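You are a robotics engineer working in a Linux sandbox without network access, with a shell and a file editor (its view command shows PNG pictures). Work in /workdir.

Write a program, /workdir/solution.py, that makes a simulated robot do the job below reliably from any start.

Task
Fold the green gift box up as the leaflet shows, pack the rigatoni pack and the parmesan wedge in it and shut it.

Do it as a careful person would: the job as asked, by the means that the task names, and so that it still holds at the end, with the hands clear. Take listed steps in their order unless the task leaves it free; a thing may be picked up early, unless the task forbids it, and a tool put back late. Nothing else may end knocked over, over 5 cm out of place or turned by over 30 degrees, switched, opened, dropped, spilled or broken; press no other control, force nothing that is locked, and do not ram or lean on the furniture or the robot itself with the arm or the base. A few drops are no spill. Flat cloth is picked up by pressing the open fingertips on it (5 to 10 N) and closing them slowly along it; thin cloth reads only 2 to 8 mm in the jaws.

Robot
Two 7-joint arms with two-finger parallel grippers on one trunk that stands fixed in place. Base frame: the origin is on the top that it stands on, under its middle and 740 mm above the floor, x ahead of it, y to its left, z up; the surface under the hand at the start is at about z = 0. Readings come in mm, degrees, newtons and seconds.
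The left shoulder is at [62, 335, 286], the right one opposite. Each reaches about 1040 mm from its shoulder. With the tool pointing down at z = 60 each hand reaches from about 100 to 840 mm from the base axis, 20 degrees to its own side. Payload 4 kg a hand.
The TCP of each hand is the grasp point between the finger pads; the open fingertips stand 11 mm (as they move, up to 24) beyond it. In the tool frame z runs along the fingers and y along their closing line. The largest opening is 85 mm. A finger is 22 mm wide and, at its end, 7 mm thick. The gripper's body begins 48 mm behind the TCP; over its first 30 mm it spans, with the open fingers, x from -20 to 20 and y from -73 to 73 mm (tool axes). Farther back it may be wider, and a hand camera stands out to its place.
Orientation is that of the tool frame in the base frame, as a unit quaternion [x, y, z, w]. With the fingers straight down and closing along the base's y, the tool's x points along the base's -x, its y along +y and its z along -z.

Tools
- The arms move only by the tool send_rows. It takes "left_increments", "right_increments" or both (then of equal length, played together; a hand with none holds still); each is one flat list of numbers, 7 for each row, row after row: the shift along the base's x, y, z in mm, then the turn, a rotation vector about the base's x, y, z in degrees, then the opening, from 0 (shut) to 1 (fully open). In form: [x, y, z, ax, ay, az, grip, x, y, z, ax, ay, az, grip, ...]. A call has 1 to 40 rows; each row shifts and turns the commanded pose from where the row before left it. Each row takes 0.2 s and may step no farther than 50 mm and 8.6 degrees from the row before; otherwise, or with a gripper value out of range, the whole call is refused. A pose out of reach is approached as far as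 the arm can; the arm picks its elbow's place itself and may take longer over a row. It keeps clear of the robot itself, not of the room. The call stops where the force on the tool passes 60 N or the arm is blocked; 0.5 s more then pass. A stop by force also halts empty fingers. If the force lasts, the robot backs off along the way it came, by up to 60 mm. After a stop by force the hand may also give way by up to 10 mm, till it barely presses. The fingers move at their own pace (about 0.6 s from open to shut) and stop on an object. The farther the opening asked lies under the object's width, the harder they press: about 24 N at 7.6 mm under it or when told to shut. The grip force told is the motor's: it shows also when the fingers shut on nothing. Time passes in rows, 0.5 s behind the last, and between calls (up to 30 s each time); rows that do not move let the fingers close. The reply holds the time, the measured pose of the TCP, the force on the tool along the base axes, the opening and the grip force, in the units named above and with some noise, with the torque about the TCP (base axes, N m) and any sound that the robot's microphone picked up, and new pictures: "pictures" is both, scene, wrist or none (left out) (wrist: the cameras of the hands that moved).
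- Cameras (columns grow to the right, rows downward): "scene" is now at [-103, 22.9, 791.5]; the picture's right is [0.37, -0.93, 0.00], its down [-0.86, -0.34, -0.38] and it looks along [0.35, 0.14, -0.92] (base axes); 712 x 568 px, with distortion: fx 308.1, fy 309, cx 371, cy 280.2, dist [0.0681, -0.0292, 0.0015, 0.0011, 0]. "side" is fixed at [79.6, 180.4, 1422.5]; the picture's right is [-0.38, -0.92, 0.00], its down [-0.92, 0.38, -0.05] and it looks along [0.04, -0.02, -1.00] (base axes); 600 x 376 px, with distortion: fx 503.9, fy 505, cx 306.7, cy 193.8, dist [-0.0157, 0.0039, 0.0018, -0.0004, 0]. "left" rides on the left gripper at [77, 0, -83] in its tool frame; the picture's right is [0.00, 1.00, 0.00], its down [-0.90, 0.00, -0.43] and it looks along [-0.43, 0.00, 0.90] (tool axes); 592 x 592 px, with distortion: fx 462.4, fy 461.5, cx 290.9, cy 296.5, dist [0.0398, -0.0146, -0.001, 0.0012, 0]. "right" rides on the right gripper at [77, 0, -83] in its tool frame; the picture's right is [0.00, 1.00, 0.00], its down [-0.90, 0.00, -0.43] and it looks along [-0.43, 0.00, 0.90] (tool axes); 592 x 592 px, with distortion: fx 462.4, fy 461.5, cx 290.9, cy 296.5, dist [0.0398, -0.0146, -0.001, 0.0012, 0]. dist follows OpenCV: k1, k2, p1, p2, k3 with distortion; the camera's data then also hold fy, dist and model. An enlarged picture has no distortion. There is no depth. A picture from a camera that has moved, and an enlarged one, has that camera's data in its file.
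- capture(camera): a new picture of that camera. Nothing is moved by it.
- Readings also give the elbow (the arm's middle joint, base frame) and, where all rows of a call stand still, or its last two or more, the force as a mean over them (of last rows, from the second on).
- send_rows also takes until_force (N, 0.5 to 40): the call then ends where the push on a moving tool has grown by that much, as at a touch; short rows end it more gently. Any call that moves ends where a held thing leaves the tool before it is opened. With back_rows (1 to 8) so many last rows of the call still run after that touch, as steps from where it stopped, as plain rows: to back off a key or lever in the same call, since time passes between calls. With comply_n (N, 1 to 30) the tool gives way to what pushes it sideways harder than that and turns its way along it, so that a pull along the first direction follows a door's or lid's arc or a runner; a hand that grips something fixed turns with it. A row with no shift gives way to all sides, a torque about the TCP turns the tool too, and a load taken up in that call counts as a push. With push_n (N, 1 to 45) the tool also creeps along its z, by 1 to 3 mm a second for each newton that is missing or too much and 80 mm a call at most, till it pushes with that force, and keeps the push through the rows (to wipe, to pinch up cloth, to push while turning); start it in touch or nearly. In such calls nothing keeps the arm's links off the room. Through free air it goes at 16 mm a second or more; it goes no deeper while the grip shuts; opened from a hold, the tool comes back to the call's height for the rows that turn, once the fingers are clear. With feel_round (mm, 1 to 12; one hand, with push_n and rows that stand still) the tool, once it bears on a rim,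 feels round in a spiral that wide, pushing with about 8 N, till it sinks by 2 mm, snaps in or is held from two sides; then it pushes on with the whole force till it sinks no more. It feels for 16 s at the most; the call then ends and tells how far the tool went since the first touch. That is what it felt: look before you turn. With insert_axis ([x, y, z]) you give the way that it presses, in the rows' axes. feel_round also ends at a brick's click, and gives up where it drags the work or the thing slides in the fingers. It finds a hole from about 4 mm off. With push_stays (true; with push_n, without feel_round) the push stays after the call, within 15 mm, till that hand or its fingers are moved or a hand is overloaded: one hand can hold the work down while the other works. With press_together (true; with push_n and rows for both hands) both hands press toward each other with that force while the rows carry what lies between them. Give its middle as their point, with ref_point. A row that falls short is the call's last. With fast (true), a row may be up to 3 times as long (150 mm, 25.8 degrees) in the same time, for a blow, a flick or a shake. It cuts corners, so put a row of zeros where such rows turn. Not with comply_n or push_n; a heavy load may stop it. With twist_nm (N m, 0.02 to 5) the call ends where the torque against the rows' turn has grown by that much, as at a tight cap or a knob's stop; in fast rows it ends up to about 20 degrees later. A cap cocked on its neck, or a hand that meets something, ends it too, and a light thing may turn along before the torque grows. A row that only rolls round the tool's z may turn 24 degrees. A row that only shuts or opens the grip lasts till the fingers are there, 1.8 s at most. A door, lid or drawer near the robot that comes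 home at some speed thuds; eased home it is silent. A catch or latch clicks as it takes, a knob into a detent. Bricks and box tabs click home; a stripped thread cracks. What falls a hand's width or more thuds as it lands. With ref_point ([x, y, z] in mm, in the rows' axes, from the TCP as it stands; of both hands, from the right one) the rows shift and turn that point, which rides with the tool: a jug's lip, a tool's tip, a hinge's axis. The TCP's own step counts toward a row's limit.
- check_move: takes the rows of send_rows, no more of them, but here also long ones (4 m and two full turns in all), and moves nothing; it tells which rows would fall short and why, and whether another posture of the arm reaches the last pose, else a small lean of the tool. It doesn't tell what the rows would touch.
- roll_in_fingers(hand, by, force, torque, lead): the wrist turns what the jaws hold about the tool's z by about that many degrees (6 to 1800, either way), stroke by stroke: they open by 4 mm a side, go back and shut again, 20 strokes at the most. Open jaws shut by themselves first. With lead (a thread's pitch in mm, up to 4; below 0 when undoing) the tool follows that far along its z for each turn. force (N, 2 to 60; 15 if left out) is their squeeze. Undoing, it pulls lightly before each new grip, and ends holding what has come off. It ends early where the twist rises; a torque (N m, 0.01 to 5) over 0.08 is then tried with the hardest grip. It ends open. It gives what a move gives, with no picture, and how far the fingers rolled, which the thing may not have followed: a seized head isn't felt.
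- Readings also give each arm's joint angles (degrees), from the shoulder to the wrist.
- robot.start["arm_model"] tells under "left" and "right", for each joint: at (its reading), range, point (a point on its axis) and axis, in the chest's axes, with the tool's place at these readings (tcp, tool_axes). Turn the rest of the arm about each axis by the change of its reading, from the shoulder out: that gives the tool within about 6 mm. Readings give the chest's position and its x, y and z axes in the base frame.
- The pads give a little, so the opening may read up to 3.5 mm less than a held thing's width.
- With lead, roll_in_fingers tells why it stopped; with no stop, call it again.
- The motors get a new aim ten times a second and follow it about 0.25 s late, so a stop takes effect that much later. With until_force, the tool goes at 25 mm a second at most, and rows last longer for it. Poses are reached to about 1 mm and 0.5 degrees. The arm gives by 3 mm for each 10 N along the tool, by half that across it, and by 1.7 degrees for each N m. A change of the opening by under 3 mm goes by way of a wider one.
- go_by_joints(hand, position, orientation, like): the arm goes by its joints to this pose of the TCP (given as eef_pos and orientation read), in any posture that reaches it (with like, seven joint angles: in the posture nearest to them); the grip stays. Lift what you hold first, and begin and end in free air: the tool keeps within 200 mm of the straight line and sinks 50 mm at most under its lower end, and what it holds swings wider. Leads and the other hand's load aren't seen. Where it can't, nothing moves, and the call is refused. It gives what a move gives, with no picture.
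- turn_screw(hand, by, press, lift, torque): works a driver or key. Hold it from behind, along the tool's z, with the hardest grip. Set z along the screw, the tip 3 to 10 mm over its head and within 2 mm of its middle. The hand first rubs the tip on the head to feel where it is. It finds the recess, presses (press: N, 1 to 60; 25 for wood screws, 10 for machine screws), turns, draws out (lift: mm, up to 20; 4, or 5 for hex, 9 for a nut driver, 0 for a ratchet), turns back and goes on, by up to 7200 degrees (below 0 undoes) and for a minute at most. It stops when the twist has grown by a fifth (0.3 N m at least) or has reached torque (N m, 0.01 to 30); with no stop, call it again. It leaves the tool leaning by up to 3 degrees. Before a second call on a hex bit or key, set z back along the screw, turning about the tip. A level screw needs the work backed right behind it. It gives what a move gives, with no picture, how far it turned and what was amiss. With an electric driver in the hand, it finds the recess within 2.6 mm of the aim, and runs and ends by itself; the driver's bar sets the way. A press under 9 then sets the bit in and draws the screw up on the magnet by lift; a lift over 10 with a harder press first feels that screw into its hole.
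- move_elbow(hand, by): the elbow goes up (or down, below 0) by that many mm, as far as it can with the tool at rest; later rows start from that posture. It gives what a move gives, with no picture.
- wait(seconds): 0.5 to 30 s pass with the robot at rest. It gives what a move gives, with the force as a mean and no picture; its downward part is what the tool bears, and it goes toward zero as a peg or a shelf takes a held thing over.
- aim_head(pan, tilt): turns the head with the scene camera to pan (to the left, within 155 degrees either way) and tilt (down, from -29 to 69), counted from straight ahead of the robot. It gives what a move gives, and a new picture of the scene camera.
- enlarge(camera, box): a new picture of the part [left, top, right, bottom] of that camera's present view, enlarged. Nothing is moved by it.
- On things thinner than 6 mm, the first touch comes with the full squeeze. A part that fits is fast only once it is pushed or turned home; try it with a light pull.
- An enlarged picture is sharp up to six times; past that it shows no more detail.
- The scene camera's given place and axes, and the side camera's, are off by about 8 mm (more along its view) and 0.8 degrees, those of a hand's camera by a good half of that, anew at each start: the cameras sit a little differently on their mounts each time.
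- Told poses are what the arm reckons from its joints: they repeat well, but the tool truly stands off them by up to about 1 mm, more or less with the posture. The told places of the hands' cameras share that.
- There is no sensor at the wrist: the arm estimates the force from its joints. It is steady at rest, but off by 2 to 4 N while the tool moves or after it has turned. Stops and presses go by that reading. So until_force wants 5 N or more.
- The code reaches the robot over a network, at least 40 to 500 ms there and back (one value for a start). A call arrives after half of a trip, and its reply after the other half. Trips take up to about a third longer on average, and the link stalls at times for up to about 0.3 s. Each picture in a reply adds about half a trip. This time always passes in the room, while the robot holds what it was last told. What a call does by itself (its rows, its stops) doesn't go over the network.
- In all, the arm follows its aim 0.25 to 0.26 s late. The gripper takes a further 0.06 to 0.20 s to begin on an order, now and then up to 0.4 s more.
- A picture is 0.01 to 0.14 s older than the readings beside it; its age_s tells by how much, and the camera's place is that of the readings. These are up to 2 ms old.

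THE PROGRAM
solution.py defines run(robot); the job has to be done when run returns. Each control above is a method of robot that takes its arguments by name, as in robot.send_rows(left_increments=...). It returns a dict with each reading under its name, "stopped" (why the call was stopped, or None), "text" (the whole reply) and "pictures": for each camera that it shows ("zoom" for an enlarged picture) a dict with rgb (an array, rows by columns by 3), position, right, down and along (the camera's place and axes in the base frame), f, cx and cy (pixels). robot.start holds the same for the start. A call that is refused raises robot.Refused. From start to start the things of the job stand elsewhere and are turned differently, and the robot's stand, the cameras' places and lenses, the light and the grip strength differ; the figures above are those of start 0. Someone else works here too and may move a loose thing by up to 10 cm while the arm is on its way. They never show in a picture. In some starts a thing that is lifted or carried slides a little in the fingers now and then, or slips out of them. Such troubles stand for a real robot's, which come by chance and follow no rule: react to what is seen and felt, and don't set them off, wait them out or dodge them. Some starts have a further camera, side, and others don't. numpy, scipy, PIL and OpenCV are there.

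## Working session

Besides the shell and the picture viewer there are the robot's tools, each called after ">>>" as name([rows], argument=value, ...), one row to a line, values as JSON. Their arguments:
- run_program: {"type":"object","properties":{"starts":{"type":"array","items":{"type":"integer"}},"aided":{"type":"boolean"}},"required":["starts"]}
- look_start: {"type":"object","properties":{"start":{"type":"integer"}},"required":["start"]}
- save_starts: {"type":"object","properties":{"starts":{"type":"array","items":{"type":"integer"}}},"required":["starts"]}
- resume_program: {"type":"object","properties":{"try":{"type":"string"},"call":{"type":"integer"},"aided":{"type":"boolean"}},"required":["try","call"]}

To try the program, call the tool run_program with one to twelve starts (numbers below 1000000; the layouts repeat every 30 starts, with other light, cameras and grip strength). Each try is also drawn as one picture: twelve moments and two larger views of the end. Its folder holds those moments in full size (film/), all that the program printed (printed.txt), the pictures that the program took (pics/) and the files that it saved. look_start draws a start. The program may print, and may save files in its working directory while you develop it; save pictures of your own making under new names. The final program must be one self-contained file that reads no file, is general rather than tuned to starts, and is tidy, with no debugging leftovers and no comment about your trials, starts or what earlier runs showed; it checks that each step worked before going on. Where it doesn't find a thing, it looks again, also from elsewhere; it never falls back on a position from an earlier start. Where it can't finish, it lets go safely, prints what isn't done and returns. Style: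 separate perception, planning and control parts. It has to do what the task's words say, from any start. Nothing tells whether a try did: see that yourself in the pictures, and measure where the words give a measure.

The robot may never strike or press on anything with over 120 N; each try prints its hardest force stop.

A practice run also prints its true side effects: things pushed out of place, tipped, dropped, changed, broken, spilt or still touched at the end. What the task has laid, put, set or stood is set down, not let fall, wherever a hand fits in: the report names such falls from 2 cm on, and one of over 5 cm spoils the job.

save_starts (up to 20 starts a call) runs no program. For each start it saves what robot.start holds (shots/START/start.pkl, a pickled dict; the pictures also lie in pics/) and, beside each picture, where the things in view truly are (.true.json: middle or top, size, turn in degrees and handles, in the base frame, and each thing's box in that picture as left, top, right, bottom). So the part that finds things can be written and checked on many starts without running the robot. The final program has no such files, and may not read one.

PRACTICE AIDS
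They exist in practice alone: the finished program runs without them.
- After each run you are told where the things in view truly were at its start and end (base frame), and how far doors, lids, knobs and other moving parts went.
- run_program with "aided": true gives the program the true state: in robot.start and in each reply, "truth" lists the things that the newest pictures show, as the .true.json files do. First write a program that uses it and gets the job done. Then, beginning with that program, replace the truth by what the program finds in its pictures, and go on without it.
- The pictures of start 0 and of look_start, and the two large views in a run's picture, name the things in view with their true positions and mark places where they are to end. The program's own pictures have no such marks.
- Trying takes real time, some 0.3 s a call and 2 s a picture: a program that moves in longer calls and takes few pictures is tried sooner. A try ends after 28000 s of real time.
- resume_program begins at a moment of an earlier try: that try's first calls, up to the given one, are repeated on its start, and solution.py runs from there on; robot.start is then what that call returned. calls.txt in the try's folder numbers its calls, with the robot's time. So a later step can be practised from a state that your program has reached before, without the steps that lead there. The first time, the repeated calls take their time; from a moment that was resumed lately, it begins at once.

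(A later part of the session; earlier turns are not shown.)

```bash
cd /workdir && cat src/model.py src/plan.py
```

```text
# ---------------------------------------------------------------------------------------------
# The box: panels, creases and where they stand
# ---------------------------------------------------------------------------------------------
# Box frame: the origin lies under the middle of the floor, u points to the lid, v to the left.
CARD = 3.0
HALF_DEPTH, HALF_WIDTH = 54.2, 88.2
WALL, LID, TUCK = 63.0, 104.6, 57.5
LID_HINGE = HALF_DEPTH + WALL
TUCK_HINGE = LID_HINGE + LID
EAR_HINGE, EAR = 85.0, 49.5
WING_HINGE, WING = 77.0, 55.0
STRIP = 6.8
INNER_HINGE = HALF_WIDTH + WALL + STRIP
STRIP_MIDDLE = INNER_HINGE - STRIP / 2
INNER = 63.0


def _creases():
    """{panel: (parent, a point on its crease, the way the flat panel points from there)}"""
    creases = {"front": ("floor", (-HALF_DEPTH, 0.0), (-1.0, 0.0)),
               "back": ("floor", (HALF_DEPTH, 0.0), (1.0, 0.0)),
               "lid": ("back", (LID_HINGE, 0.0), (1.0, 0.0)),
               "tuck": ("lid", (TUCK_HINGE, 0.0), (1.0, 0.0))}
    for side, name in HAND.items():
        for panel, parent, v in (("front ear", "front", EAR_HINGE), ("back ear", "back", EAR_HINGE),
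                                 ("wing", "lid", WING_HINGE), ("outer", "floor", HALF_WIDTH),
                                 ("strip", f"{name} outer", HALF_WIDTH + WALL),
                                 ("inner", f"{name} strip", INNER_HINGE)):
            creases[f"{name} {panel}"] = (parent, (0.0, side * v), (0.0, float(side)))
    return creases


def _outlines():
    """{panel: corners of the flat panel}"""
    def both_sides(half):
        return half + [(u, -v) for u, v in reversed(half)]

    end = TUCK_HINGE + TUCK
    outlines = {"floor": both_sides([(-HALF_DEPTH, HALF_WIDTH), (HALF_DEPTH, HALF_WIDTH)]),
                "front": both_sides([(-LID_HINGE, EAR_HINGE), (-HALF_DEPTH, EAR_HINGE)]),
                "back": both_sides([(HALF_DEPTH, EAR_HINGE), (LID_HINGE, EAR_HINGE)]),
                "lid": both_sides([(LID_HINGE, WING_HINGE), (TUCK_HINGE, WING_HINGE)]),
                "tuck": both_sides([(TUCK_HINGE, 73.0)] + [(end - 20 + 20 * sind(a), 53 + 20 * cosd(a))
                                                          for a in (0, 30, 60, 90)])}
    ear = [(58.8, EAR_HINGE), (62.2, 135.0), (100.8, 135.0), (115.0, 109.5), (116.3, EAR_HINGE)]
    halves = {"back ear": ear, "front ear": [(-u, v) for u, v in ear],
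              "wing": [(120.5, WING_HINGE), (122.0, 85.0), (126.0, 95.0), (132.5, 104.0), (141.5, 114.0),
                       (152.5, 123.0), (166.5, 132.0), (197.8, 132.0), (217.2, WING_HINGE)],
              "outer": [(-56.5, HALF_WIDTH), (-56.5, HALF_WIDTH + WALL), (56.5, HALF_WIDTH + WALL), (56.5, HALF_WIDTH)],
              "strip": [(-56.5, HALF_WIDTH + WALL), (-52.5, INNER_HINGE), (52.5, INNER_HINGE), (56.5, HALF_WIDTH + WALL)],
              "inner": [(-52.3, INNER_HINGE), (-49.3, INNER_HINGE + INNER), (49.3, INNER_HINGE + INNER),
                        (52.3, INNER_HINGE)]}
    for side, name in HAND.items():
        outlines.update({f"{name} {panel}": [(u, side * v) for u, v in half] for panel, half in halves.items()})
    return {panel: np.array(corners) for panel, corners in outlines.items()}


CREASES = _creases()
OUTLINES = _outlines()


def children(panel):
    return [name for name, (parent, _, _) in CREASES.items() if parent == panel]


def both(panel, angle):
    return {f"{name} {panel}": angle for name in HAND.values()}


class Frame:
    """A place and a heading on the table."""

    def __init__(self, x, y, yaw):
        self.x, self.y, self.yaw = float(x), float(y), float(yaw)
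        self.turn = np.array([[cosd(yaw), -sind(yaw)], [sind(yaw), cosd(yaw)]])

    def placed(self, points):
        return np.asarray(points) @ self.turn.T + [self.x, self.y]

    def local(self, points):
        return (np.asarray(points) - [self.x, self.y]) @ self.turn

    def distance(self, other):
        return np.hypot(self.x - other.x, self.y - other.y)

    def pose(self, u, v, z, lean_u=0.0, lean_v=0.0, facing=0.0, gap=0.0):
        """A hand pose given in this frame."""
        return hand_pose(*self.placed([u, v]), z, *(self.turn @ [lean_u, lean_v]), facing + self.yaw, gap)


class Box(Frame):
    """Where the box stands and how far each crease is folded, in degrees."""

    def __init__(self, x, y, yaw, folds=None):
        super().__init__(x, y, yaw)
        self.folds = {panel: 0.0 for panel in CREASES} | (folds or {})

    def moved_to(self, x, y, yaw):
        return Box(x, y, yaw, self.folds)

    def folded(self, folds):
        return Box(self.x, self.y, self.yaw, self.folds | folds)

    def frames(self):
        """{panel: 4 x 4 matrix from the flat blank's coordinates to the base frame}"""
        floor = np.eye(4)
        floor[:2, :2], floor[:2, 3] = self.turn, (self.x, self.y)
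        frames = {"floor": floor}
        for panel, (parent, point, way) in CREASES.items():
            turn = np.eye(4)
            turn[:3, :3] = cv2.Rodrigues(np.array([way[1], -way[0], 0.0]) * np.radians(self.folds[panel]))[0]
            pivot = np.array([*point, CARD / 2])
            turn[:3, 3] = pivot - turn[:3, :3] @ pivot
            frames[panel] = frames[parent] @ turn
        return frames

    def spot(self, panel, u, v, z=CARD / 2):
        """Where a point of the flat blank is now, in the box frame."""
        return (self.moved_to(0.0, 0.0, 0.0).frames()[panel] @ [u, v, z, 1.0])[:3]


# What goes into the box, in the order of packing: its outline round its centre of area, whether it is
# pale, the height of the finger ends when they grip it, the least and the most that the grip then
# reads, and the height and opening at which the fingers let go of it between the walls.
Food = namedtuple("Food", "name outline pale grip_height widths packed_height packed_gap")
FOODS = (Food("rigatoni pack", ((-54, -26), (54, -26), (54, 26), (-54, 26)), False, 7.0, (44.0, 58.0), 23.0, 60.0),
         Food("parmesan wedge", ((-39, -24), (59, -5), (59, 5), (-39, 24)), True, 4.0, (22.0, 48.0), 27.0, 54.0))
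FOOD_MIDDLE = 10.0

# The leaflet stands behind the work and leans back; its lowest pictures seem to lie so far behind its foot.
LEAFLET_LEAN, LEAFLET_MARGIN = 27.0, 22.0


# ---------------------------------------------------------------------------------------------
# Planning: hand poses and paths
# ---------------------------------------------------------------------------------------------
def on_flap(radius, angle):
    """(out, up) from its crease of a point on the underside of a flap folded by `angle`."""
    return np.array([radius * cosd(angle) + CARD / 2 * sind(angle),
                     radius * sind(angle) + CARD / 2 * (1 - cosd(angle))])


def lifting_arc(length, angles, squeeze):
    """(out, up) of fingers that press `squeeze` mm into a flap's edge and raise it."""
    return [on_flap(length, a) - squeeze * np.array([cosd(a), sind(a) / 2]) for a in angles]


def flap_pose(box, flap, side, out, up, aside=0.0):
    """The sides of both fingers toward the edge of a flap, `out` from its crease.
    As `aside` goes to 1 the fingers draw together on their own side, to leave room for the other hand."""
    if flap == "inner":
        return box.pose(0.0, side * (STRIP_MIDDLE + out + HALF_PAD), up, lean_v=side * 1.0, facing=side * -90.0, gap=10.0)
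    _, (hinge, _), (way, _) = CREASES[flap]
    return box.pose(hinge + way * (out + HALF_PAD), side * 44.0 * aside, up, lean_u=way * 1.5, lean_v=side * 4.0 * aside,
                    facing=side * -180.0, gap=FULL_GAP - 70.0 * aside)


# For each fold angle of an ear: the height of the fingers, their leans along u and v and their facing.
# They keep the gripper's linkage off the ear's top edge and, at the back, under the lid's wing.
EAR_POSTURES = {-1: np.array([(-32, 12, -19, 0, -190), (10, 12, -21, 0, -195), (35, 17, -19, 3, -195), (60, 25, -11, 6, -190),
                              (90, 30, 0, 9, -180), (120, 22, 10, 9, -180), (155, 11, 17, 6, -180)], float),
                1: np.array([(-40, 17, 0, 50, -155), (30, 17, 0, 44, -155), (60, 22, 0, 28, -165), (90, 28, -4, 14, -175),
                             (120, 22, -10, 9, -180), (155, 11, -15, 6, -180)], float)}


def ear_pose(box, wall, side, angle, radius=36.0):
    """Shut fingers against the outer face of an ear folded by `angle`; wall is 1 at the back, -1 in front."""
    z, lean_u, lean_v, facing = (np.interp(angle, EAR_POSTURES[wall][:, 0], column) for column in EAR_POSTURES[wall].T[1:])
    along, outward = np.array([-wall * sind(angle), cosd(angle)]), np.array([wall * cosd(angle), sind(angle)])
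    hinge = np.array([wall * (HALF_DEPTH + z * cosd(box.folds["back" if wall > 0 else "front"])), EAR_HINGE])
    u, v = hinge + radius * along + (CARD / 2 + np.abs(outward) @ [HALF_PAD, 10.0]) * outward
    return box.pose(u, side * v, z, lean_u, side * lean_v, side * facing)


def straddle_pose(box, side, v, z, lean, gap, outer):
    """Fingers across a side wall, with the end of the outer or the inner pad at (v, z)."""
    half = (-1 if outer else 1) * gap / 2
    return box.pose(0.0, side * (v + half * cosd(lean)), z - half * sind(lean), 8.0, side * lean, side * -178.0, gap)


def roll_pose(box, side, u, z, lean, gap):
    """Fingers on both faces of a rolled side wall."""
    return box.pose(u, side * (HALF_WIDTH - STRIP / 2), z, lean_u=lean, facing=side * -178.0, gap=gap)


def lid_pose(box, side, back, lid, lean=0.0, depth=-9.5, gap=0.0, du=0.0):
    """The fingers `depth` below the tuck flap's crease, with the back wall and the lid folded by these angles."""
    u = HALF_DEPTH + WALL * cosd(back) + LID * cosd(back + lid) - depth * sind(lean)
    z = CARD / 2 + WALL * sind(back) + LID * sind(back + lid) - depth * cosd(lean)
    return box.pose(u + du, side * 25.0, z, lean_u=lean, facing=side * -90.0, gap=gap)


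def station(side, facing, aside=False):
    """A pose in free air beside the box, or far aside of it, where a hand waits and turns."""
    x, y, z = (310.0, 335.0, 240.0) if aside else (280.0, 210.0, 215.0)
    return hand_pose(x, side * y, z, facing=side * facing, gap=FULL_GAP * aside)


def tuck_pinch(box, side, facing, lid, lean, above=9.0, gap=0.0):
    """Fingers across the tuck flap of the standing box, their ends `above` its crease."""
    u, _, z = box.folded({"lid": lid}).spot("lid", TUCK_HINGE, 0.0)
    return box.pose(u + above * sind(lean), side * 35.0, z + above * cosd(lean), lean, side * 6.0, side * facing, gap)


def wing_pose(box, side, angle, radius=42.0):
    """Shut fingers against the outer face of a wing of the raised lid."""
    along, outward = np.array([sind(angle), cosd(angle)]), np.array([-cosd(angle), sind(angle)])
    inward, v = [CARD / 2, WING_HINGE] + radius * along + (CARD / 2 + np.abs(outward) @ [HALF_PAD, 9.0]) * outward
    u, _, z = box.spot("lid", LID_HINGE + 63.0, 0.0, inward)
    lean_u, lean_v = np.interp(angle, [0.0, 90.0, 160.0], [2.0, -5.0, -16.0]), np.interp(angle, [60.0, 160.0], [8.0, 13.0])
    return box.pose(u, side * v, z, lean_u, side * lean_v, side * -180.0)


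def lid_held_at(box, pose):
    """The box with its lid as fingers at this pose hold it, just above the tuck flap's crease."""
    u, _, z = box.spot("back", LID_HINGE, 0.0)
    return box.folded({"lid": np.degrees(np.arctan2(pose[2] - z, box.local(pose[:2])[0] - u)) - box.folds["back"]})


def tuck_end_hook(box, side, behind, above):
    """Open fingers astride the end of the tuck flap, the farther one so far behind and above it."""
    u, _, z = box.spot("tuck", TUCK_HINGE + TUCK, 0.0)
    return box.pose(u + behind - FULL_GAP / 2, side * 38.0, z + above, -4.0, side * 10.0, side * 90.0, FULL_GAP)


def tuck_end_push(box, side, lid, ahead=0.0):
    """The sides of both fingers against the end of the tuck flap, from in front."""
    u, _, z = box.folded({"lid": lid}).spot("tuck", TUCK_HINGE + TUCK, 0.0)
    return box.pose(u - HALF_PAD - ahead, side * 35.0, max(z - 22.0, 12.0), -6.0, side * 4.0, side * -170.0, 30.0)


def tucked_in(box):
    u, _, z = box.spot("tuck", TUCK_HINGE + TUCK, 0.0)
    return u > -HALF_DEPTH - 8.0 and z < WALL - 3.0


def lid_angle(box):
    """How far the lid has come round from lying flat behind the box: 90 is upright, 180 is shut."""
    return box.folds["back"] + box.folds["lid"]


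def corner_pose(box, side, lid, tuck, on_lid, on_tuck, clear=0.0):
    """One finger end on the lid and one on the tuck flap, so far from the crease between them."""
    folded = box.folded({"lid": lid, "tuck": tuck})
    rear, front = folded.spot("lid", TUCK_HINGE - on_lid, 0.0, 0.0), folded.spot("tuck", TUCK_HINGE + on_tuck, 0.0, -clear)
    (u, _, z), (du, _, dz) = (rear + front) / 2, rear - front
    return box.pose(u, side * 38.0, z, np.degrees(np.arctan2(-dz, du)), side * 3.0, side * -90.0, np.hypot(du, dz))


def hook_pose(box, side, lid, lean, on_lid=12.0, gap=FULL_GAP):
    """Open fingers over the tuck flap, the farther one against the back of the lid."""
    u, _, z = box.folded({"lid": lid}).spot("lid", TUCK_HINGE - on_lid, 0.0, 0.0)
    return box.pose(u - gap / 2 * cosd(lean), side * 38.0, z + gap / 2 * sind(lean), lean, side * 3.0, side * -90.0, gap)


def profile_pose(box, side):
    """A pose from which the hand's camera sees the lid from the side."""
    return box.pose(20.0, side * 165.0, 215.0, lean_v=side * 35.0, facing=side * 90.0, gap=FULL_GAP)


def wall_top_pose(box, side):
    """Open fingers on the top of a finished side wall, clear of the lid."""
    return box.pose(-2.0, side * 93.0, WALL + CARD + 1.0, lean_v=side * 16.0, facing=side * 90.0, gap=70.0)


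def blank_shift(box, foot):
    """How far the flat blank lies from where its tuck flap can be lifted."""
    end = min(foot, 430.0) - 55.0 - 49.0 * abs(sind(box.yaw))
    return np.array([end - box.placed([TUCK_HINGE + TUCK, 0.0])[0], -box.placed([110.0, 0.0])[1]])


def drag_poses(box, shift):
    """The nearer hand, and from where to where it rubs over the flat lid, which follows some two thirds of the way."""
    middle = box.placed([165.0, 0.0])
    side = LEFT if middle[1] > 0.0 else RIGHT
    start = middle - 0.2 * shift
    end = start + shift * (1.35 + 4.0 / np.linalg.norm(shift))
    near = min((start - shoulder(side)[:2], end - shoulder(side)[:2]), key=np.linalg.norm)
    heading = np.degrees(np.arctan2(near[1], near[0]))
    lean = np.degrees(np.arcsin(max(0.0, 268.0 - np.linalg.norm(near)) / WRIST_TO_TIP))
    return side, *(hand_pose(*point, HALF_PAD * sind(lean) + 1.0, lean * cosd(heading), lean * sind(heading), heading)
                   for point in (start, end))


def calibration_poses(box):
    """Pairs of poses from which the hands' cameras see the flat blank from several sides."""
    x, y = box.placed([80.0, 0.0])
    return [{side: hand_pose(max(x + ahead, 200.0), y + side * out, 215.0, facing=side * facing, gap=FULL_GAP) for side in HAND}
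            for ahead, out, facing in ((110.0, 130.0, 0.0), (20.0, 130.0, 80.0), (90.0, 190.0, -70.0))]


def awkwardness(side, pose, foot):
    """What speaks against a low hand pose; infinite where the arm cannot take it or would meet something."""
    def room_to_leaflet(point):
        return (foot - point[0]) * cosd(LEAFLET_LEAN) + point[2] * sind(LEAFLET_LEAN)

    wrist, camera = wrist_of(pose), pose[:3] + tool_axes(pose) @ [92.0, 0.0, -107.0]
    twist = abs(azimuth(side, pose) - pose[5])
    if (np.linalg.norm(wrist - shoulder(side)) < 258.0 or twist > 163.0 or room_to_leaflet(wrist) < 70.0 or camera[2] < 42.0
            or min(np.hypot(*point[:2]) for point in (wrist, camera, camera - shoulder(side))) < 110.0):
        return np.inf
    return max(0.0, 35.0 - room_to_leaflet(camera)) + 0.1 * max(0.0, abs(wrist[1]) - 380.0) + 0.1 * max(0.0, twist - 130.0)


def plan_carry(side, food, spot, goals, most_lean, foot, facing_now=None):
    """The easiest way to carry food level from `spot` to one of the `goals` {frame: cost}, as poses at the height of the grip.
    Near its own shoulder the arm only reaches the table if the hand leans, which it can along the food's length."""
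    best = np.inf, None
    for turn, lean in product((0.0, 180.0), np.arange(-most_lean, most_lean + 1, 5.0)):
        def pose_at(x, y, yaw):
            return Frame(x, y, yaw).pose(0.0, 0.0, max(food.grip_height, 3.0 + HALF_PAD * sind(abs(lean))), lean, 0.0, turn)

        first = pose_at(spot.x, spot.y, spot.yaw)
        heading = azimuth(side, first)
        start = np.array([spot.x, spot.y, heading + wrapped(first[5] - heading) - turn])
        base = abs(lean) + awkwardness(side, pose_at(*start), foot)
        if facing_now is not None:
            base += 0.2 * abs(start[2] + turn - facing_now)
        for goal, half_turns in product(goals, (-1, 0, 1)):
            spin = wrapped(2 * (goal.yaw - start[2])) / 2 + 180.0 * half_turns
            cost = base + 0.05 * abs(spin) + goals[goal]
            if cost < best[0]:
                path = [pose_at(*place) for place in np.linspace(start, [goal.x, goal.y, start[2] + spin], 7)]
                cost += max(awkwardness(side, pose, foot) for pose in path[1:])
                best = min(best, (cost, path), key=lambda plan: plan[0])
    return best[1]


def beside_box(side, box):
    return {Frame(*box.placed([1.0, side * 185.0]), box.yaw + 90.0): 0.0}


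def parking_spots(side, foot):
    """{frame: cost} of places beside the room that the folding takes up, and of some that are only good for a new grip."""
    best = min(330.0, foot - 80.0)
    spots = {Frame(x, side * (348.0 + 0.4 * abs(yaw)), yaw): 0.05 * (best - x) + 0.1 * abs(yaw)
             for x, yaw in product(np.linspace(best, 230.0, 4), (0.0, 20.0, -20.0, 35.0, -35.0))}
    return spots | {Frame(x, side * y, yaw): 100.0 for x, y, yaw in product((best, 260.0), (320.0, 250.0), (0.0, 45.0, 90.0, 135.0))}


def room_to_blank(food, spot, box, shift):
    """The least distance between the food and the flat blank while that slides by `shift`."""
    corners = spot.placed(food.outline)
    rim = np.vstack([corners, (corners + np.roll(corners, 1, axis=0)) / 2])
    points = box.local(np.vstack([rim - part * shift for part in np.linspace(0.0, 1.15, 7)]))
    return min(-cv2.pointPolygonTest(outline.astype(np.float32), tuple(point), True) for outline in OUTLINES.values() for point in points)


def in_the_way(food, spot):
    return np.abs(spot.placed(food.outline)[:, 1]).min() < 296.0 or abs(spot.y) < 330.0
```

```bash
cd /workdir && cat src/steps.py
```

```text
# ---------------------------------------------------------------------------------------------
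# The steps of the job
# ---------------------------------------------------------------------------------------------
def stand_by(hands, facings):
    """Brings the hands {side: facing as for the left hand, or None to keep it} to their stations."""
    hands.move({side: np.append(station(side, 0.0)[:5], hands.aim[side][5:]) for side in facings})
    for side, facing in facings.items():
        if facing is not None and (abs(hands.aim[side][5] - side * facing) > 1.0 or hands.astray(side)):
            hands.go_by_joints(side, station(side, facing))


def stand_aside(hands, sides=(LEFT, RIGHT)):
    """Takes the hands out of the middle, with their cameras on the sides of the table."""
    for side in sides:
        if abs(hands.aim[side][5]) > 45.0 or hands.astray(side):
            stand_by(hands, {side: 0.0})
    hands.move({side: station(side, 0.0, aside=True) for side in sides})


def let_go(hands):
    """Opens what the fingers pinch and draws both hands up out of the work."""
    for side in HAND:
        pose = hands.measured(side)
        if pose[2] < 200.0:
            pose = opened(pose, min(FULL_GAP, pose[6] + 14.0))
            hands.move({side: [pose, pose, withdrawn(pose, 70.0), at_height(withdrawn(pose, 70.0), max(215.0, pose[2] + 70.0))]}, step=20)
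    stand_by(hands, {LEFT: None, RIGHT: None})


def come_over(hands, side, pose):
    """Brings a hand to a pose above the table; for a large turn it goes by its station."""
    if abs(pose[5] - hands.aim[side][5]) > 50.0:
        stand_by(hands, {side: side * (pose[5] - azimuth(side, pose) + azimuth(side, station(side, 0.0)))})
    hands.move({side: [at_height(pose, max(pose[2], min(hands.aim[side][2], 170.0))), pose]})


def grip_food(hands, side, food, pose):
    hands.move({side: with_gap(pose, FULL_GAP)}, until_force=12.0)
    hands.move({side: [with_gap(pose, 0.0)] * 4})
    show(hands, f'grip {food.name}', [side], q=True)  # dev
    if not food.widths[0] < hands.width(side) < food.widths[1]:
        raise Trouble(f"the {food.name} is not between the fingers")


def set_down(hands, side, pose, gap):
    hands.move({side: [shifted(pose, z=12.0), pose]}, step=8, carrying=True)
    hands.move({side: [opened(pose, gap)] * 3})
    hands.move({side: withdrawn(opened(pose, gap), 110.0)}, step=25)


def carry_food(hands, side, food, path):
    """Grips the food at the first pose of the path and carries it close over the table to the last."""
    grip_food(hands, side, food, path[0])
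    hands.move({side: shifted(path[0], z=16.0)}, step=8, carrying=True)
    hands.move({side: [shifted(pose, z=16.0) for pose in path[1:]]}, step=25, turn=6, carrying=True)
    show(hands, 'carried', [side], q=True)  # dev


def lower_into_box(hands, side, food, box):
    """Lifts the food that is held beside the box over its wall and sets it down inside."""
    beside = shifted(hands.aim[side], z=-16.0)
    inside = np.concatenate([box.placed([1.0, 0.0]), [beside[2] + food.packed_height - food.grip_height], beside[3:]])
    try:
        hands.move({side: [shifted(beside, z=80.0), at_height(inside, beside[2] + 80.0)]}, step=25, carrying=True)
        hands.move({side: shifted(inside, z=12.0)}, until_force=8.0, carrying=True)
    except Trouble:
        if hands.width(side) > food.widths[0]:
            hands.move({side: [at_height(hands.aim[side], beside[2] + 80.0), shifted(beside, z=80.0)]}, step=25)
            set_down(hands, side, beside, FULL_GAP)
        raise
    show(hands, 'in', [side], q=True)  # dev
    set_down(hands, side, inside, food.packed_gap)


def drag_blank(hands, box, shift):
    """Slides the flat blank under the shut fingers."""
    side, start, end = drag_poses(box, shift)
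    hands.move({side: [withdrawn(start, 120.0), withdrawn(start, 14.0)]})
    hands.move({side: start}, step=5)
    hands.move({side: end}, step=3)
    show(hands, f'dragged {shift}', [side], q=True)  # dev
    hands.move({side: withdrawn(end, 120.0)})


def press_down(hands, side, pose, via=(), depth=4.0):
    """Sets shut fingers on the card at `pose` and leaves them pressing."""
    hands.move({side: [*via, at_height(pose, 16.0)]})
    hands.move({side: at_height(pose, -depth)}, step=7)


def hold_down(hands, side, pose, depth):
    press_down(hands, side, pose, via=[at_height(pose, 100.0)], depth=depth)
    show(hands, 'hold', [side], q=True)  # dev


def pushed_out(hands, side, box, flap):
    """How far the edge of a flap holds the fingers off their aim."""
    outward = flap_pose(box, flap, side, 1.0, 0.0) - flap_pose(box, flap, side, 0.0, 0.0)
    return float(hands.give(side) @ outward[:3])


def feel_edge(hands, side, box, flap, length):
    """Finds the table and the edge of a flat flap by touch: (height of the table, length of the flap)."""
    hands.move({side: [flap_pose(box, flap, side, length + 8, up) for up in (5.0, -1.5)]}, step=7)
    table = hands.measured(side)[2] - 0.2
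    for out in length - np.array([4.0, 7.0, 10.0]):
        hands.move({side: [at_height(hands.aim[side], table), flap_pose(box, flap, side, out, table)]}, step=4)
        if pushed_out(hands, side, box, flap) > 2.2:  # dry
            return table, out + pushed_out(hands, side, box, flap)
    raise Trouble(f"the edge of the {flap} was not felt")


def lift_edge(hands, side, box, flap, length, angle, squeezes):
    """Lifts a flat flap by friction on its edge, so far that it stays off the table when let go."""
    for squeeze in squeezes:
        table, felt = feel_edge(hands, side, box, flap, length)
        arc = [flap_pose(box, flap, side, out, up + table)
               for out, up in lifting_arc(felt, np.arange(0.0, angle + 1, 4.0), squeeze)]
        hands.move({side: arc[:9]}, step=8)
        held = pushed_out(hands, side, box, flap) > 1.3
        show(hands, f'{flap} table {table:.1f} felt {felt:.1f} held {held}', [side])  # dev
        if held:
            hands.move({side: arc[9:]}, step=8)
        hands.move({side: flap_pose(box, flap, side, felt + 6, hands.aim[side][2])}, step=12)
        if held:  # dry
            return felt
    raise Trouble(f"the {flap} slipped off the fingers")


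def raise_flap(hands, side, box, flap, length):
    """Lifts the front wall or the tuck flap off the table, then gets behind it and stands it up."""
    felt = length - 1.0
    if box.folds[flap] < 9.0:
        felt = lift_edge(hands, side, box, flap, length, 40.0, (6.5, 8.0, 5.5, 9.0, 7.0))
    hands.move({side: flap_pose(box, flap, side, felt + 6, 2.0)}, step=12)
    show(hands, 'let go', [side])  # dev
    angles = range(12, 93, 8)
    hands.move({side: [flap_pose(box, flap, side, out, up - np.interp(a, [50, 90], [9, 16]), np.interp(a, [55, 90], [0, 1]))
                       for a, (out, up) in zip(angles, lifting_arc(felt, angles, 2.5))]}, step=9)
    show(hands, 'again', [side])  # dev


def hold_lid_down(hands, box, side):
    stand_by(hands, {-side: -150.0, side: 90.0})
    hold_down(hands, side, box.pose(160.0, side * 32.0, 0.0, lean_v=side * 21.0, facing=side * 90.0), 8.0)


def stand_up_tuck(hands, box, side):
    """While the other hand holds the lid down: raises the tuck flap so far that it stays up."""
    above = flap_pose(box, "tuck", side, TUCK + 8, 120.0)
    hands.move({side: [box.pose(TUCK_HINGE + 40, side * 130.0, 200.0, facing=side * -150.0, gap=FULL_GAP), above,
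                       at_height(above, 10.0)]})
    raise_flap(hands, side, box, "tuck", TUCK)
    hands.move({side: [flap_pose(box, "tuck", side, *on_flap(40.0, a), aside=1.0) for a in (100, 112)]}, step=8)
    hands.move({side: [flap_pose(box, "tuck", side, *point, aside=1.0) for point in ((10.0, 45.0), (25.0, 75.0))]}, step=15)
    show(hands, 'tuck up', [side])  # dev


def take_by_tuck(hands, box, side):
    """Pinches the raised tuck flap, as a handle for the whole blank, and takes the other hand off the lid."""
    def pinch(**details):
        return lid_pose(box, side, box.folds["back"], box.folds["lid"], **details)

    other = -side
    hands.move({side: [pinch(depth=-75.0, gap=70.0, du=20.0), pinch(depth=-28.0, gap=70.0, du=15.0)]})
    hands.move({side: [pinch(depth=-28.0, gap=20.0), pinch(gap=16.0), *[pinch()] * 3]}, step=8)
    show(hands, 'pinched')  # dev
    if not 1.0 < hands.width(side) < 7.0:
        raise Trouble("the tuck flap is not between the fingers")
    hands.move({other: [withdrawn(hands.aim[other], 30.0), hand_pose(215.0, other * 105.0, 50.0, facing=other * 60.0)]})


def fold_back(hands, box, side):
    """With the tuck flap pinched: creases the back wall well past upright and brings it back."""
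    other = -side
    hold = box.pose(35.0, other * 185.0, 0.0, lean_u=6.0, facing=other * 60.0)
    press_down(hands, other, hold, via=[at_height(hold, 45.0)], depth=5.0)
    rise = [angles for angles in ((5, 8), (20, 16), (42, 20)) if angles[0] > box.folds["back"]]
    hands.move({side: [lid_pose(box, side, *angles) for angles in (*rise, (64, 26), (64, 26, 28), (64, 26))]}, step=20)
    show(hands, 'up', [side])  # dev
    hands.move({side: lid_pose(box, side, 64, 26, gap=56.0, du=-26.0)}, step=6)
    show(hands, 'open', [side])  # dev
    hands.move({side: lid_pose(box, side, 64, 26, depth=11.0, gap=56.0, du=-26.0)}, step=6)
    show(hands, 'down', [side])  # dev
    hands.move({side: [lid_pose(box, side, 64, 26, depth=11.0, gap=14.0, du=-5.0),
                       *[lid_pose(box, side, 64, 26, depth=11.0)] * 3]}, step=6)
    show(hands, 'deep', [side])  # dev
    if not 1.0 < hands.width(side) < 8.0:
        raise Trouble("the lid is not between the fingers")
    for leg in ([(78, 8, 8), (90, -5, 12), (105, -20, 10)], [(122, -32, 2), (136, -40, -5)], [(150, -48, -10)], [(158, -52, -13)]):
        hands.move({side: [lid_pose(box, side, *angles, depth=11.0) for angles in leg]}, step=10)
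        show(hands, str(leg[-1]), [side])  # dev
    hands.wait(15)
    show(hands, 'held', [side])  # dev
    hands.move({side: [lid_pose(box, side, *angles, depth=11.0)
                       for angles in ((140, -44, -6), (120, -32, 2), (104, -22, 8), (90, -12, 12))]}, step=10)
    hands.move({other: [at_height(hands.aim[other], 40.0), station(other, 90.0)]})


def carry_by_lid(hands, goal, side):
    there = lid_pose(goal, side, 90, -12, 12, depth=11.0)
    hands.move({side: [shifted(hands.aim[side], z=4.0), shifted(there, z=4.0), there]}, step=12)
    show(hands, 'carried', [side])  # dev
    hands.move({side: [with_gap(there, 60.0)] * 2 + [withdrawn(with_gap(there, 60.0), 80.0)]})


def hold_floor_from_behind(hands, box, side):
    """The other hand goes ahead to the front wall's edge; this one then reaches past it and presses on the floor."""
    other = -side
    stand_by(hands, {other: -120.0, side: -150.0})
    above = flap_pose(box, "front", other, WALL + 8, 200.0)
    hands.move({other: [box.pose(-40.0, other * 30.0, 265.0, facing=other * -120.0, gap=FULL_GAP), above, at_height(above, 10.0)]})
    hold = box.pose(22.0, side * 30.0, 0.0, lean_u=-3.0, lean_v=side * 25.0, facing=other * 168.0)
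    press_down(hands, side, hold, depth=11.0, via=[box.pose(20.0, side * 200.0, 170.0, facing=other * 150.0), withdrawn(hold, 110.0)])
    show(hands, 'hold', [side], q=True)  # dev


def fold_front(hands, box, side):
    """While the other hand holds the floor down: raises the front wall and creases it well past upright."""
    raise_flap(hands, side, box, "front", WALL - 1)
    for leg in ((100, 115, 130), (140,), (148,), (156,)):
        hands.move({side: [flap_pose(box, "front", side, *on_flap(48.0, a), aside=1.0) for a in leg]}, step=7)
        show(hands, str(leg[-1]), [side])  # dev
    hands.wait(15)
    show(hands, 'held', [side])  # dev
    hands.move({side: [*(flap_pose(box, "front", side, *on_flap(48.0, a), aside=1.0) for a in (135, 115, 95, 75)),
                       flap_pose(box, "front", side, 16.0, 90.0, aside=1.0)]}, step=12)


def shift_by_front(hands, box, goal, side):
    """Pinches the front wall and slides the box to `goal`."""
    def pinch(at, z, gap):
        u = box.spot("front", -HALF_DEPTH - 52.0, 0.0)[0]
        return at.pose(u, side * 42.0, z, lean_v=side * 10.0, facing=side * -90.0, gap=gap)

    stand_by(hands, {side: -90.0})
    hands.move({side: [pinch(box, 110.0, 36.0), pinch(box, 46.0, 36.0)]})
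    hands.move({side: [pinch(box, 46.0, 0.0)] * 3})
    if not 1.0 < hands.width(side) < 7.0:
        raise Trouble("the front wall is not between the fingers")
    hands.move({side: [pinch(box, 47.0, 0.0), pinch(goal, 47.0, 0.0), pinch(goal, 46.0, 0.0)]}, step=12)
    hands.move({side: [*[pinch(goal, 46.0, 26.0)] * 2, pinch(goal, 100.0, 26.0)]})


def fold_ear(hands, box, side, wall):
    """Creases an ear almost flat against its wall, so that it stays across the box."""
    start = ear_pose(box, wall, side, EAR_POSTURES[wall][0, 0])
    outside = shifted(start, y=side * 30.0 * (wall > 0))
    hands.move({side: [at_height(outside, 90.0), outside, start]})
    for leg in ((-16, 0, 16, 32, 48), (64, 80, 96), (112, 128, 140, 152)):
        hands.move({side: [ear_pose(box, wall, side, a) for a in leg]}, step=12, until_force=20.0)
        show(hands, f'ear {leg[-1]}', [side], q=wall > 0)  # dev
    hands.wait(8)
    hands.move({side: [ear_pose(box, wall, side, a) for a in (125, 100, 80, 62)]}, step=15)
    hands.move({side: withdrawn(hands.aim[side], 85.0)})
    show(hands, 'ear free', [side])  # dev


def stand_wall_upright(hands, box, side, wall):
    """Pinches a wall's folded ear and draws the wall a little past upright."""
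    name = "back" if wall > 0 else "front"
    ear = f"{HAND[side]} {name} ear"

    def pinch(angle, gap):
        u, v, z = box.folded({name: angle, ear: 90.0}).spot(ear, wall * (HALF_DEPTH + 32.0), side * (EAR_HINGE + 34.0))
        return box.pose(u, v, z, lean_u=wall * (82.0 - angle), facing=side * -180.0, gap=gap)

    start = pinch(79.0, 40.0)
    hands.move({side: [at_height(start, 100.0), start, *[with_gap(start, 0.0)] * 4]})
    hands.move({side: [pinch(a, 0.0) for a in np.linspace(79.0, 97.0, 5)]}, step=8)
    show(hands, 'pulled', [side])  # dev
    hands.move({side: [*[pinch(97.0, 40.0)] * 3, at_height(pinch(97.0, 40.0), 100.0)]})


def roll_side(hands, box, side):
    """Raises a side wall and rolls its inner wall over the ears. The fingers stay astride of the roll."""
    length = INNER + STRIP / 2
    if max(box.folds[f"{HAND[side]} {panel}"] for panel in ("outer", "inner")) < 12.0:
        above = flap_pose(box, "inner", side, length + 8, 90.0)
        hands.move({side: [above, at_height(above, 10.0)]})
        lift_edge(hands, side, box, "inner", length, 75.0, (5.5, 6.5, 4.5, 7.5, 5.0))
        show(hands, 'I free', [side], q=True)  # dev
    hands.move({side: [straddle_pose(box, side, 240.0, z, 0.0, 0.0, False) for z in (70.0, 12.0)]})
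    sweep = (228, 12, 0, 0), (200, 34, 0, 0), (166, 65, 8, 20), (136, 82, 18, 40), (92, 87, 30, 50), (56, 77, 32, 46)
    hands.move({side: [straddle_pose(box, side, *point, False) for point in sweep]}, step=12)
    show(hands, 'over', [side])  # dev
    hands.move({side: [straddle_pose(box, side, HALF_WIDTH + CARD / 2, *point, True)
                       for point in ((45, 25, 49), (35, 15, 43), (27, 6, 30))]}, step=6)
    hands.move({side: [roll_pose(box, side, 0.0, 24.0, 8.0, gap) for gap in (14.0, 10.0, 10.0)]}, step=10)
    for _ in range(3):
        show(hands, 'pinch', [side])  # dev
        if hands.width(side) < 14.5:
            break
        hands.move({side: [roll_pose(box, side, 0.0, z, 8.0, gap)
                           for z, gap in ((24, 27), (24, 27), (22, 27), (23, 18), (25, 14), (28, 10), (28, 10))]}, step=4)
    hands.move({side: roll_pose(box, side, 20.0, 22.0, -35.0, 10.0)}, step=10)
    show(hands, 'astride', [side], q=True)  # dev


def draw_back_upright(hands, box, side):
    """Hooks a finger behind the tuck flap and draws it forward. A leaning back wall holds its ears too high for the roll."""
    over = tuck_end_hook(box, side, 15.0, 35.0)
    hands.move({side: [at_height(hands.aim[side], over[2]), over, tuck_end_hook(box, side, 15.0, -14.0)]})
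    hands.move({side: tuck_end_hook(box.folded({"back": 90.0}), side, -14.0, -20.0)}, step=10)
    show(hands, 'hooked', [side], q=True)  # dev


def press_tabs(hands, box, side):
    """Presses the roll down with the palm till the tabs click home, and lets go of it. Returns the clicks heard."""
    before = hands.clicks
    for z in (7, 3, -1, -4, 20, 3, -4, 20, 3, -6):
        hands.move({side: roll_pose(box, side, 20.0, z, -35.0, 9.0)}, step=4)
        show(hands, f'press {z}', [side])  # dev
        if hands.clicks >= before + 2:
            break
    leaving = (24, -35, 9), (26, -35, 30), (26, -35, 30), (100, -20, 30)
    hands.move({side: [roll_pose(box, side, 20.0, *point) for point in leaving]}, step=15)
    return hands.clicks - before


def pinch_tuck(hands, box, side, facing):
    """Takes the tuck flap of the standing box and holds the lid upright with it."""
    lid, upright = box.folds["lid"], 90.0 - box.folds["back"]
    lean = np.clip(102.0 - lid_angle(box) - box.folds["tuck"], -40.0, 12.0)
    start = shifted(tuck_pinch(box, side, facing, lid, lean - 6.0, gap=64.0), x=7.0)
    hands.move({side: [withdrawn(start, 70.0), start]})
    hands.move({side: [tuck_pinch(box, side, facing, lid + 4.0, lean, gap=gap) for gap in (20.0, 0.0, 0.0, 0.0)]}, step=10)
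    if not 1.0 < hands.width(side) < 7.0:
        raise Trouble("the tuck flap is not between the fingers")
    hands.move({side: [tuck_pinch(box, side, facing, *point, above=4.0)
                       for point in np.linspace((lid + 4.0, lean), (upright, min(lean, 0.0)), 4)]}, step=6)
    show(hands, 'upright', [side], q=True)  # dev


def fold_wing(hands, box, side):
    """While the other hand holds the lid upright: creases a wing almost flat against the lid."""
    start = wing_pose(box, side, -22.0)
    hands.move({side: [withdrawn(start, 70.0), start]})
    for leg in ((0, 20, 40, 60, 80), (100, 120, 140, 162)):
        hands.move({side: [wing_pose(box, side, angle) for angle in leg]}, step=12)
        show(hands, str(leg[-1]))  # dev
    hands.wait(10)
    hands.move({side: [*(wing_pose(box, side, angle) for angle in (135, 110, 90, 70)), withdrawn(wing_pose(box, side, 70), 70.0)]}, step=15)
    show(hands, 'wing free')  # dev


def let_go_of_tuck(hands, side):
    pose = with_gap(hands.aim[side], 64.0)
    hands.move({side: [pose, pose, withdrawn(pose, 75.0)]}, step=20)


def hold_wall_top(hands, box, side):
    top = wall_top_pose(box, side)
    hands.move({side: [withdrawn(top, 120.0), withdrawn(top, 10.0)]})
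    hands.move({side: shifted(top, z=-16.0)}, step=6)
    show(hands, 'wall top', [side], q=True)  # dev


def crease_tuck(hands, box, side):
    """With the tuck flap pinched: tips the lid back and the hand forward, which bends the flap."""
    upright = 90.0 - box.folds["back"]
    for leg in (((-10, -12), (-22, -25)), ((-34, -40), (-46, -55))):
        hands.move({side: [tuck_pinch(box, side, -90.0, upright - 3 + lid, lean) for lid, lean in leg]}, step=14)
        show(hands, f'crease {leg[-1]}')  # dev
    hands.wait(4)
    hands.move({side: [tuck_pinch(box, side, -90.0, upright - 3 + lid, lean) for lid, lean in ((-34, -45), (-22, -38), (-10, -38))]}, step=14)
    let_go_of_tuck(hands, side)
    show(hands, 'creased', [side], q=True)  # dev


def push_lid_back(hands, box, side):
    """Opens a lid that hangs forward, so far and so long that its crease pulls it back again."""
    start = tuck_end_push(box, side, box.folds["lid"], ahead=15.0)
    hands.move({side: [at_height(start, hands.aim[side][2]), start]})
    lids = np.linspace(box.folds["lid"], 36.0 - box.folds["back"], 12)
    hands.move({side: [tuck_end_push(box, side, lid) for lid in lids]}, step=12, until_force=20.0)
    show(hands, 'pushed back', [side], q=True)  # dev
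    hands.wait(15)
    hands.move({side: [tuck_end_push(box, side, lids[-1], ahead=60.0), shifted(tuck_end_push(box, side, lids[-1], ahead=60.0), z=60.0)]}, step=15)


def steer_tuck_in(hands, box, side):
    """Draws the lid down with one finger while the other bends the tuck flap in behind the front wall."""
    start = hook_pose(box, side, box.folds["lid"] - 8.0, 26.0)
    hands.move({side: [withdrawn(start, 85.0), start]})
    show(hands, 'hook start')  # dev
    box = box.folded({"back": 90.0})
    for leg in (((-5, 26), (10, 26)), ((25, 28),), ((40, 36),)):
        hands.move({side: [hook_pose(box, side, *point) for point in leg]}, step=14)
        show(hands, f'hook {leg[-1]}')  # dev
    hands.move({side: hook_pose(box, side, 41, 40, gap=58.0)}, step=8)
    show(hands, 'narrow', [side])  # dev
    for point in ((43, 52, 18, 42), (45, 72, 22, 40), (48, 92, 30, 38), (52, 112, 40, 36), (60, 112, 42, 34), (69, 108, 44, 31)):
        hands.move({side: corner_pose(box, side, *point)}, step=6)
        show(hands, f'corner {point}', [side])  # dev
    for point in ((70, 4, 44, 50), (70, 18, 44, 44)):
        hands.move({side: hook_pose(box, side, *point)}, step=6)
        show(hands, f'over {point}', [side])  # dev


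def press_lid(hands, box, side):
    """Presses the lid home and holds it there till its crease has eased."""
    box = box.folded({"back": 90.0})
    for lid, lean, gap, z in ((82, 14, 30, 0), (88, 0, 26, 0), (90, 0, 26, -3), (90, 0, 26, -6)):
        hands.move({side: shifted(hook_pose(box, side, lid, lean, on_lid=44.0, gap=gap), z=z)}, step=6)
        show(hands, f'press {lid:.0f}', [side])  # dev
    hands.wait(15)
    hands.move({side: shifted(hands.aim[side], z=20.0)}, step=5)
    show(hands, 'off', [side])  # dev
    hands.move({side: shifted(hands.aim[side], z=80.0)})
```

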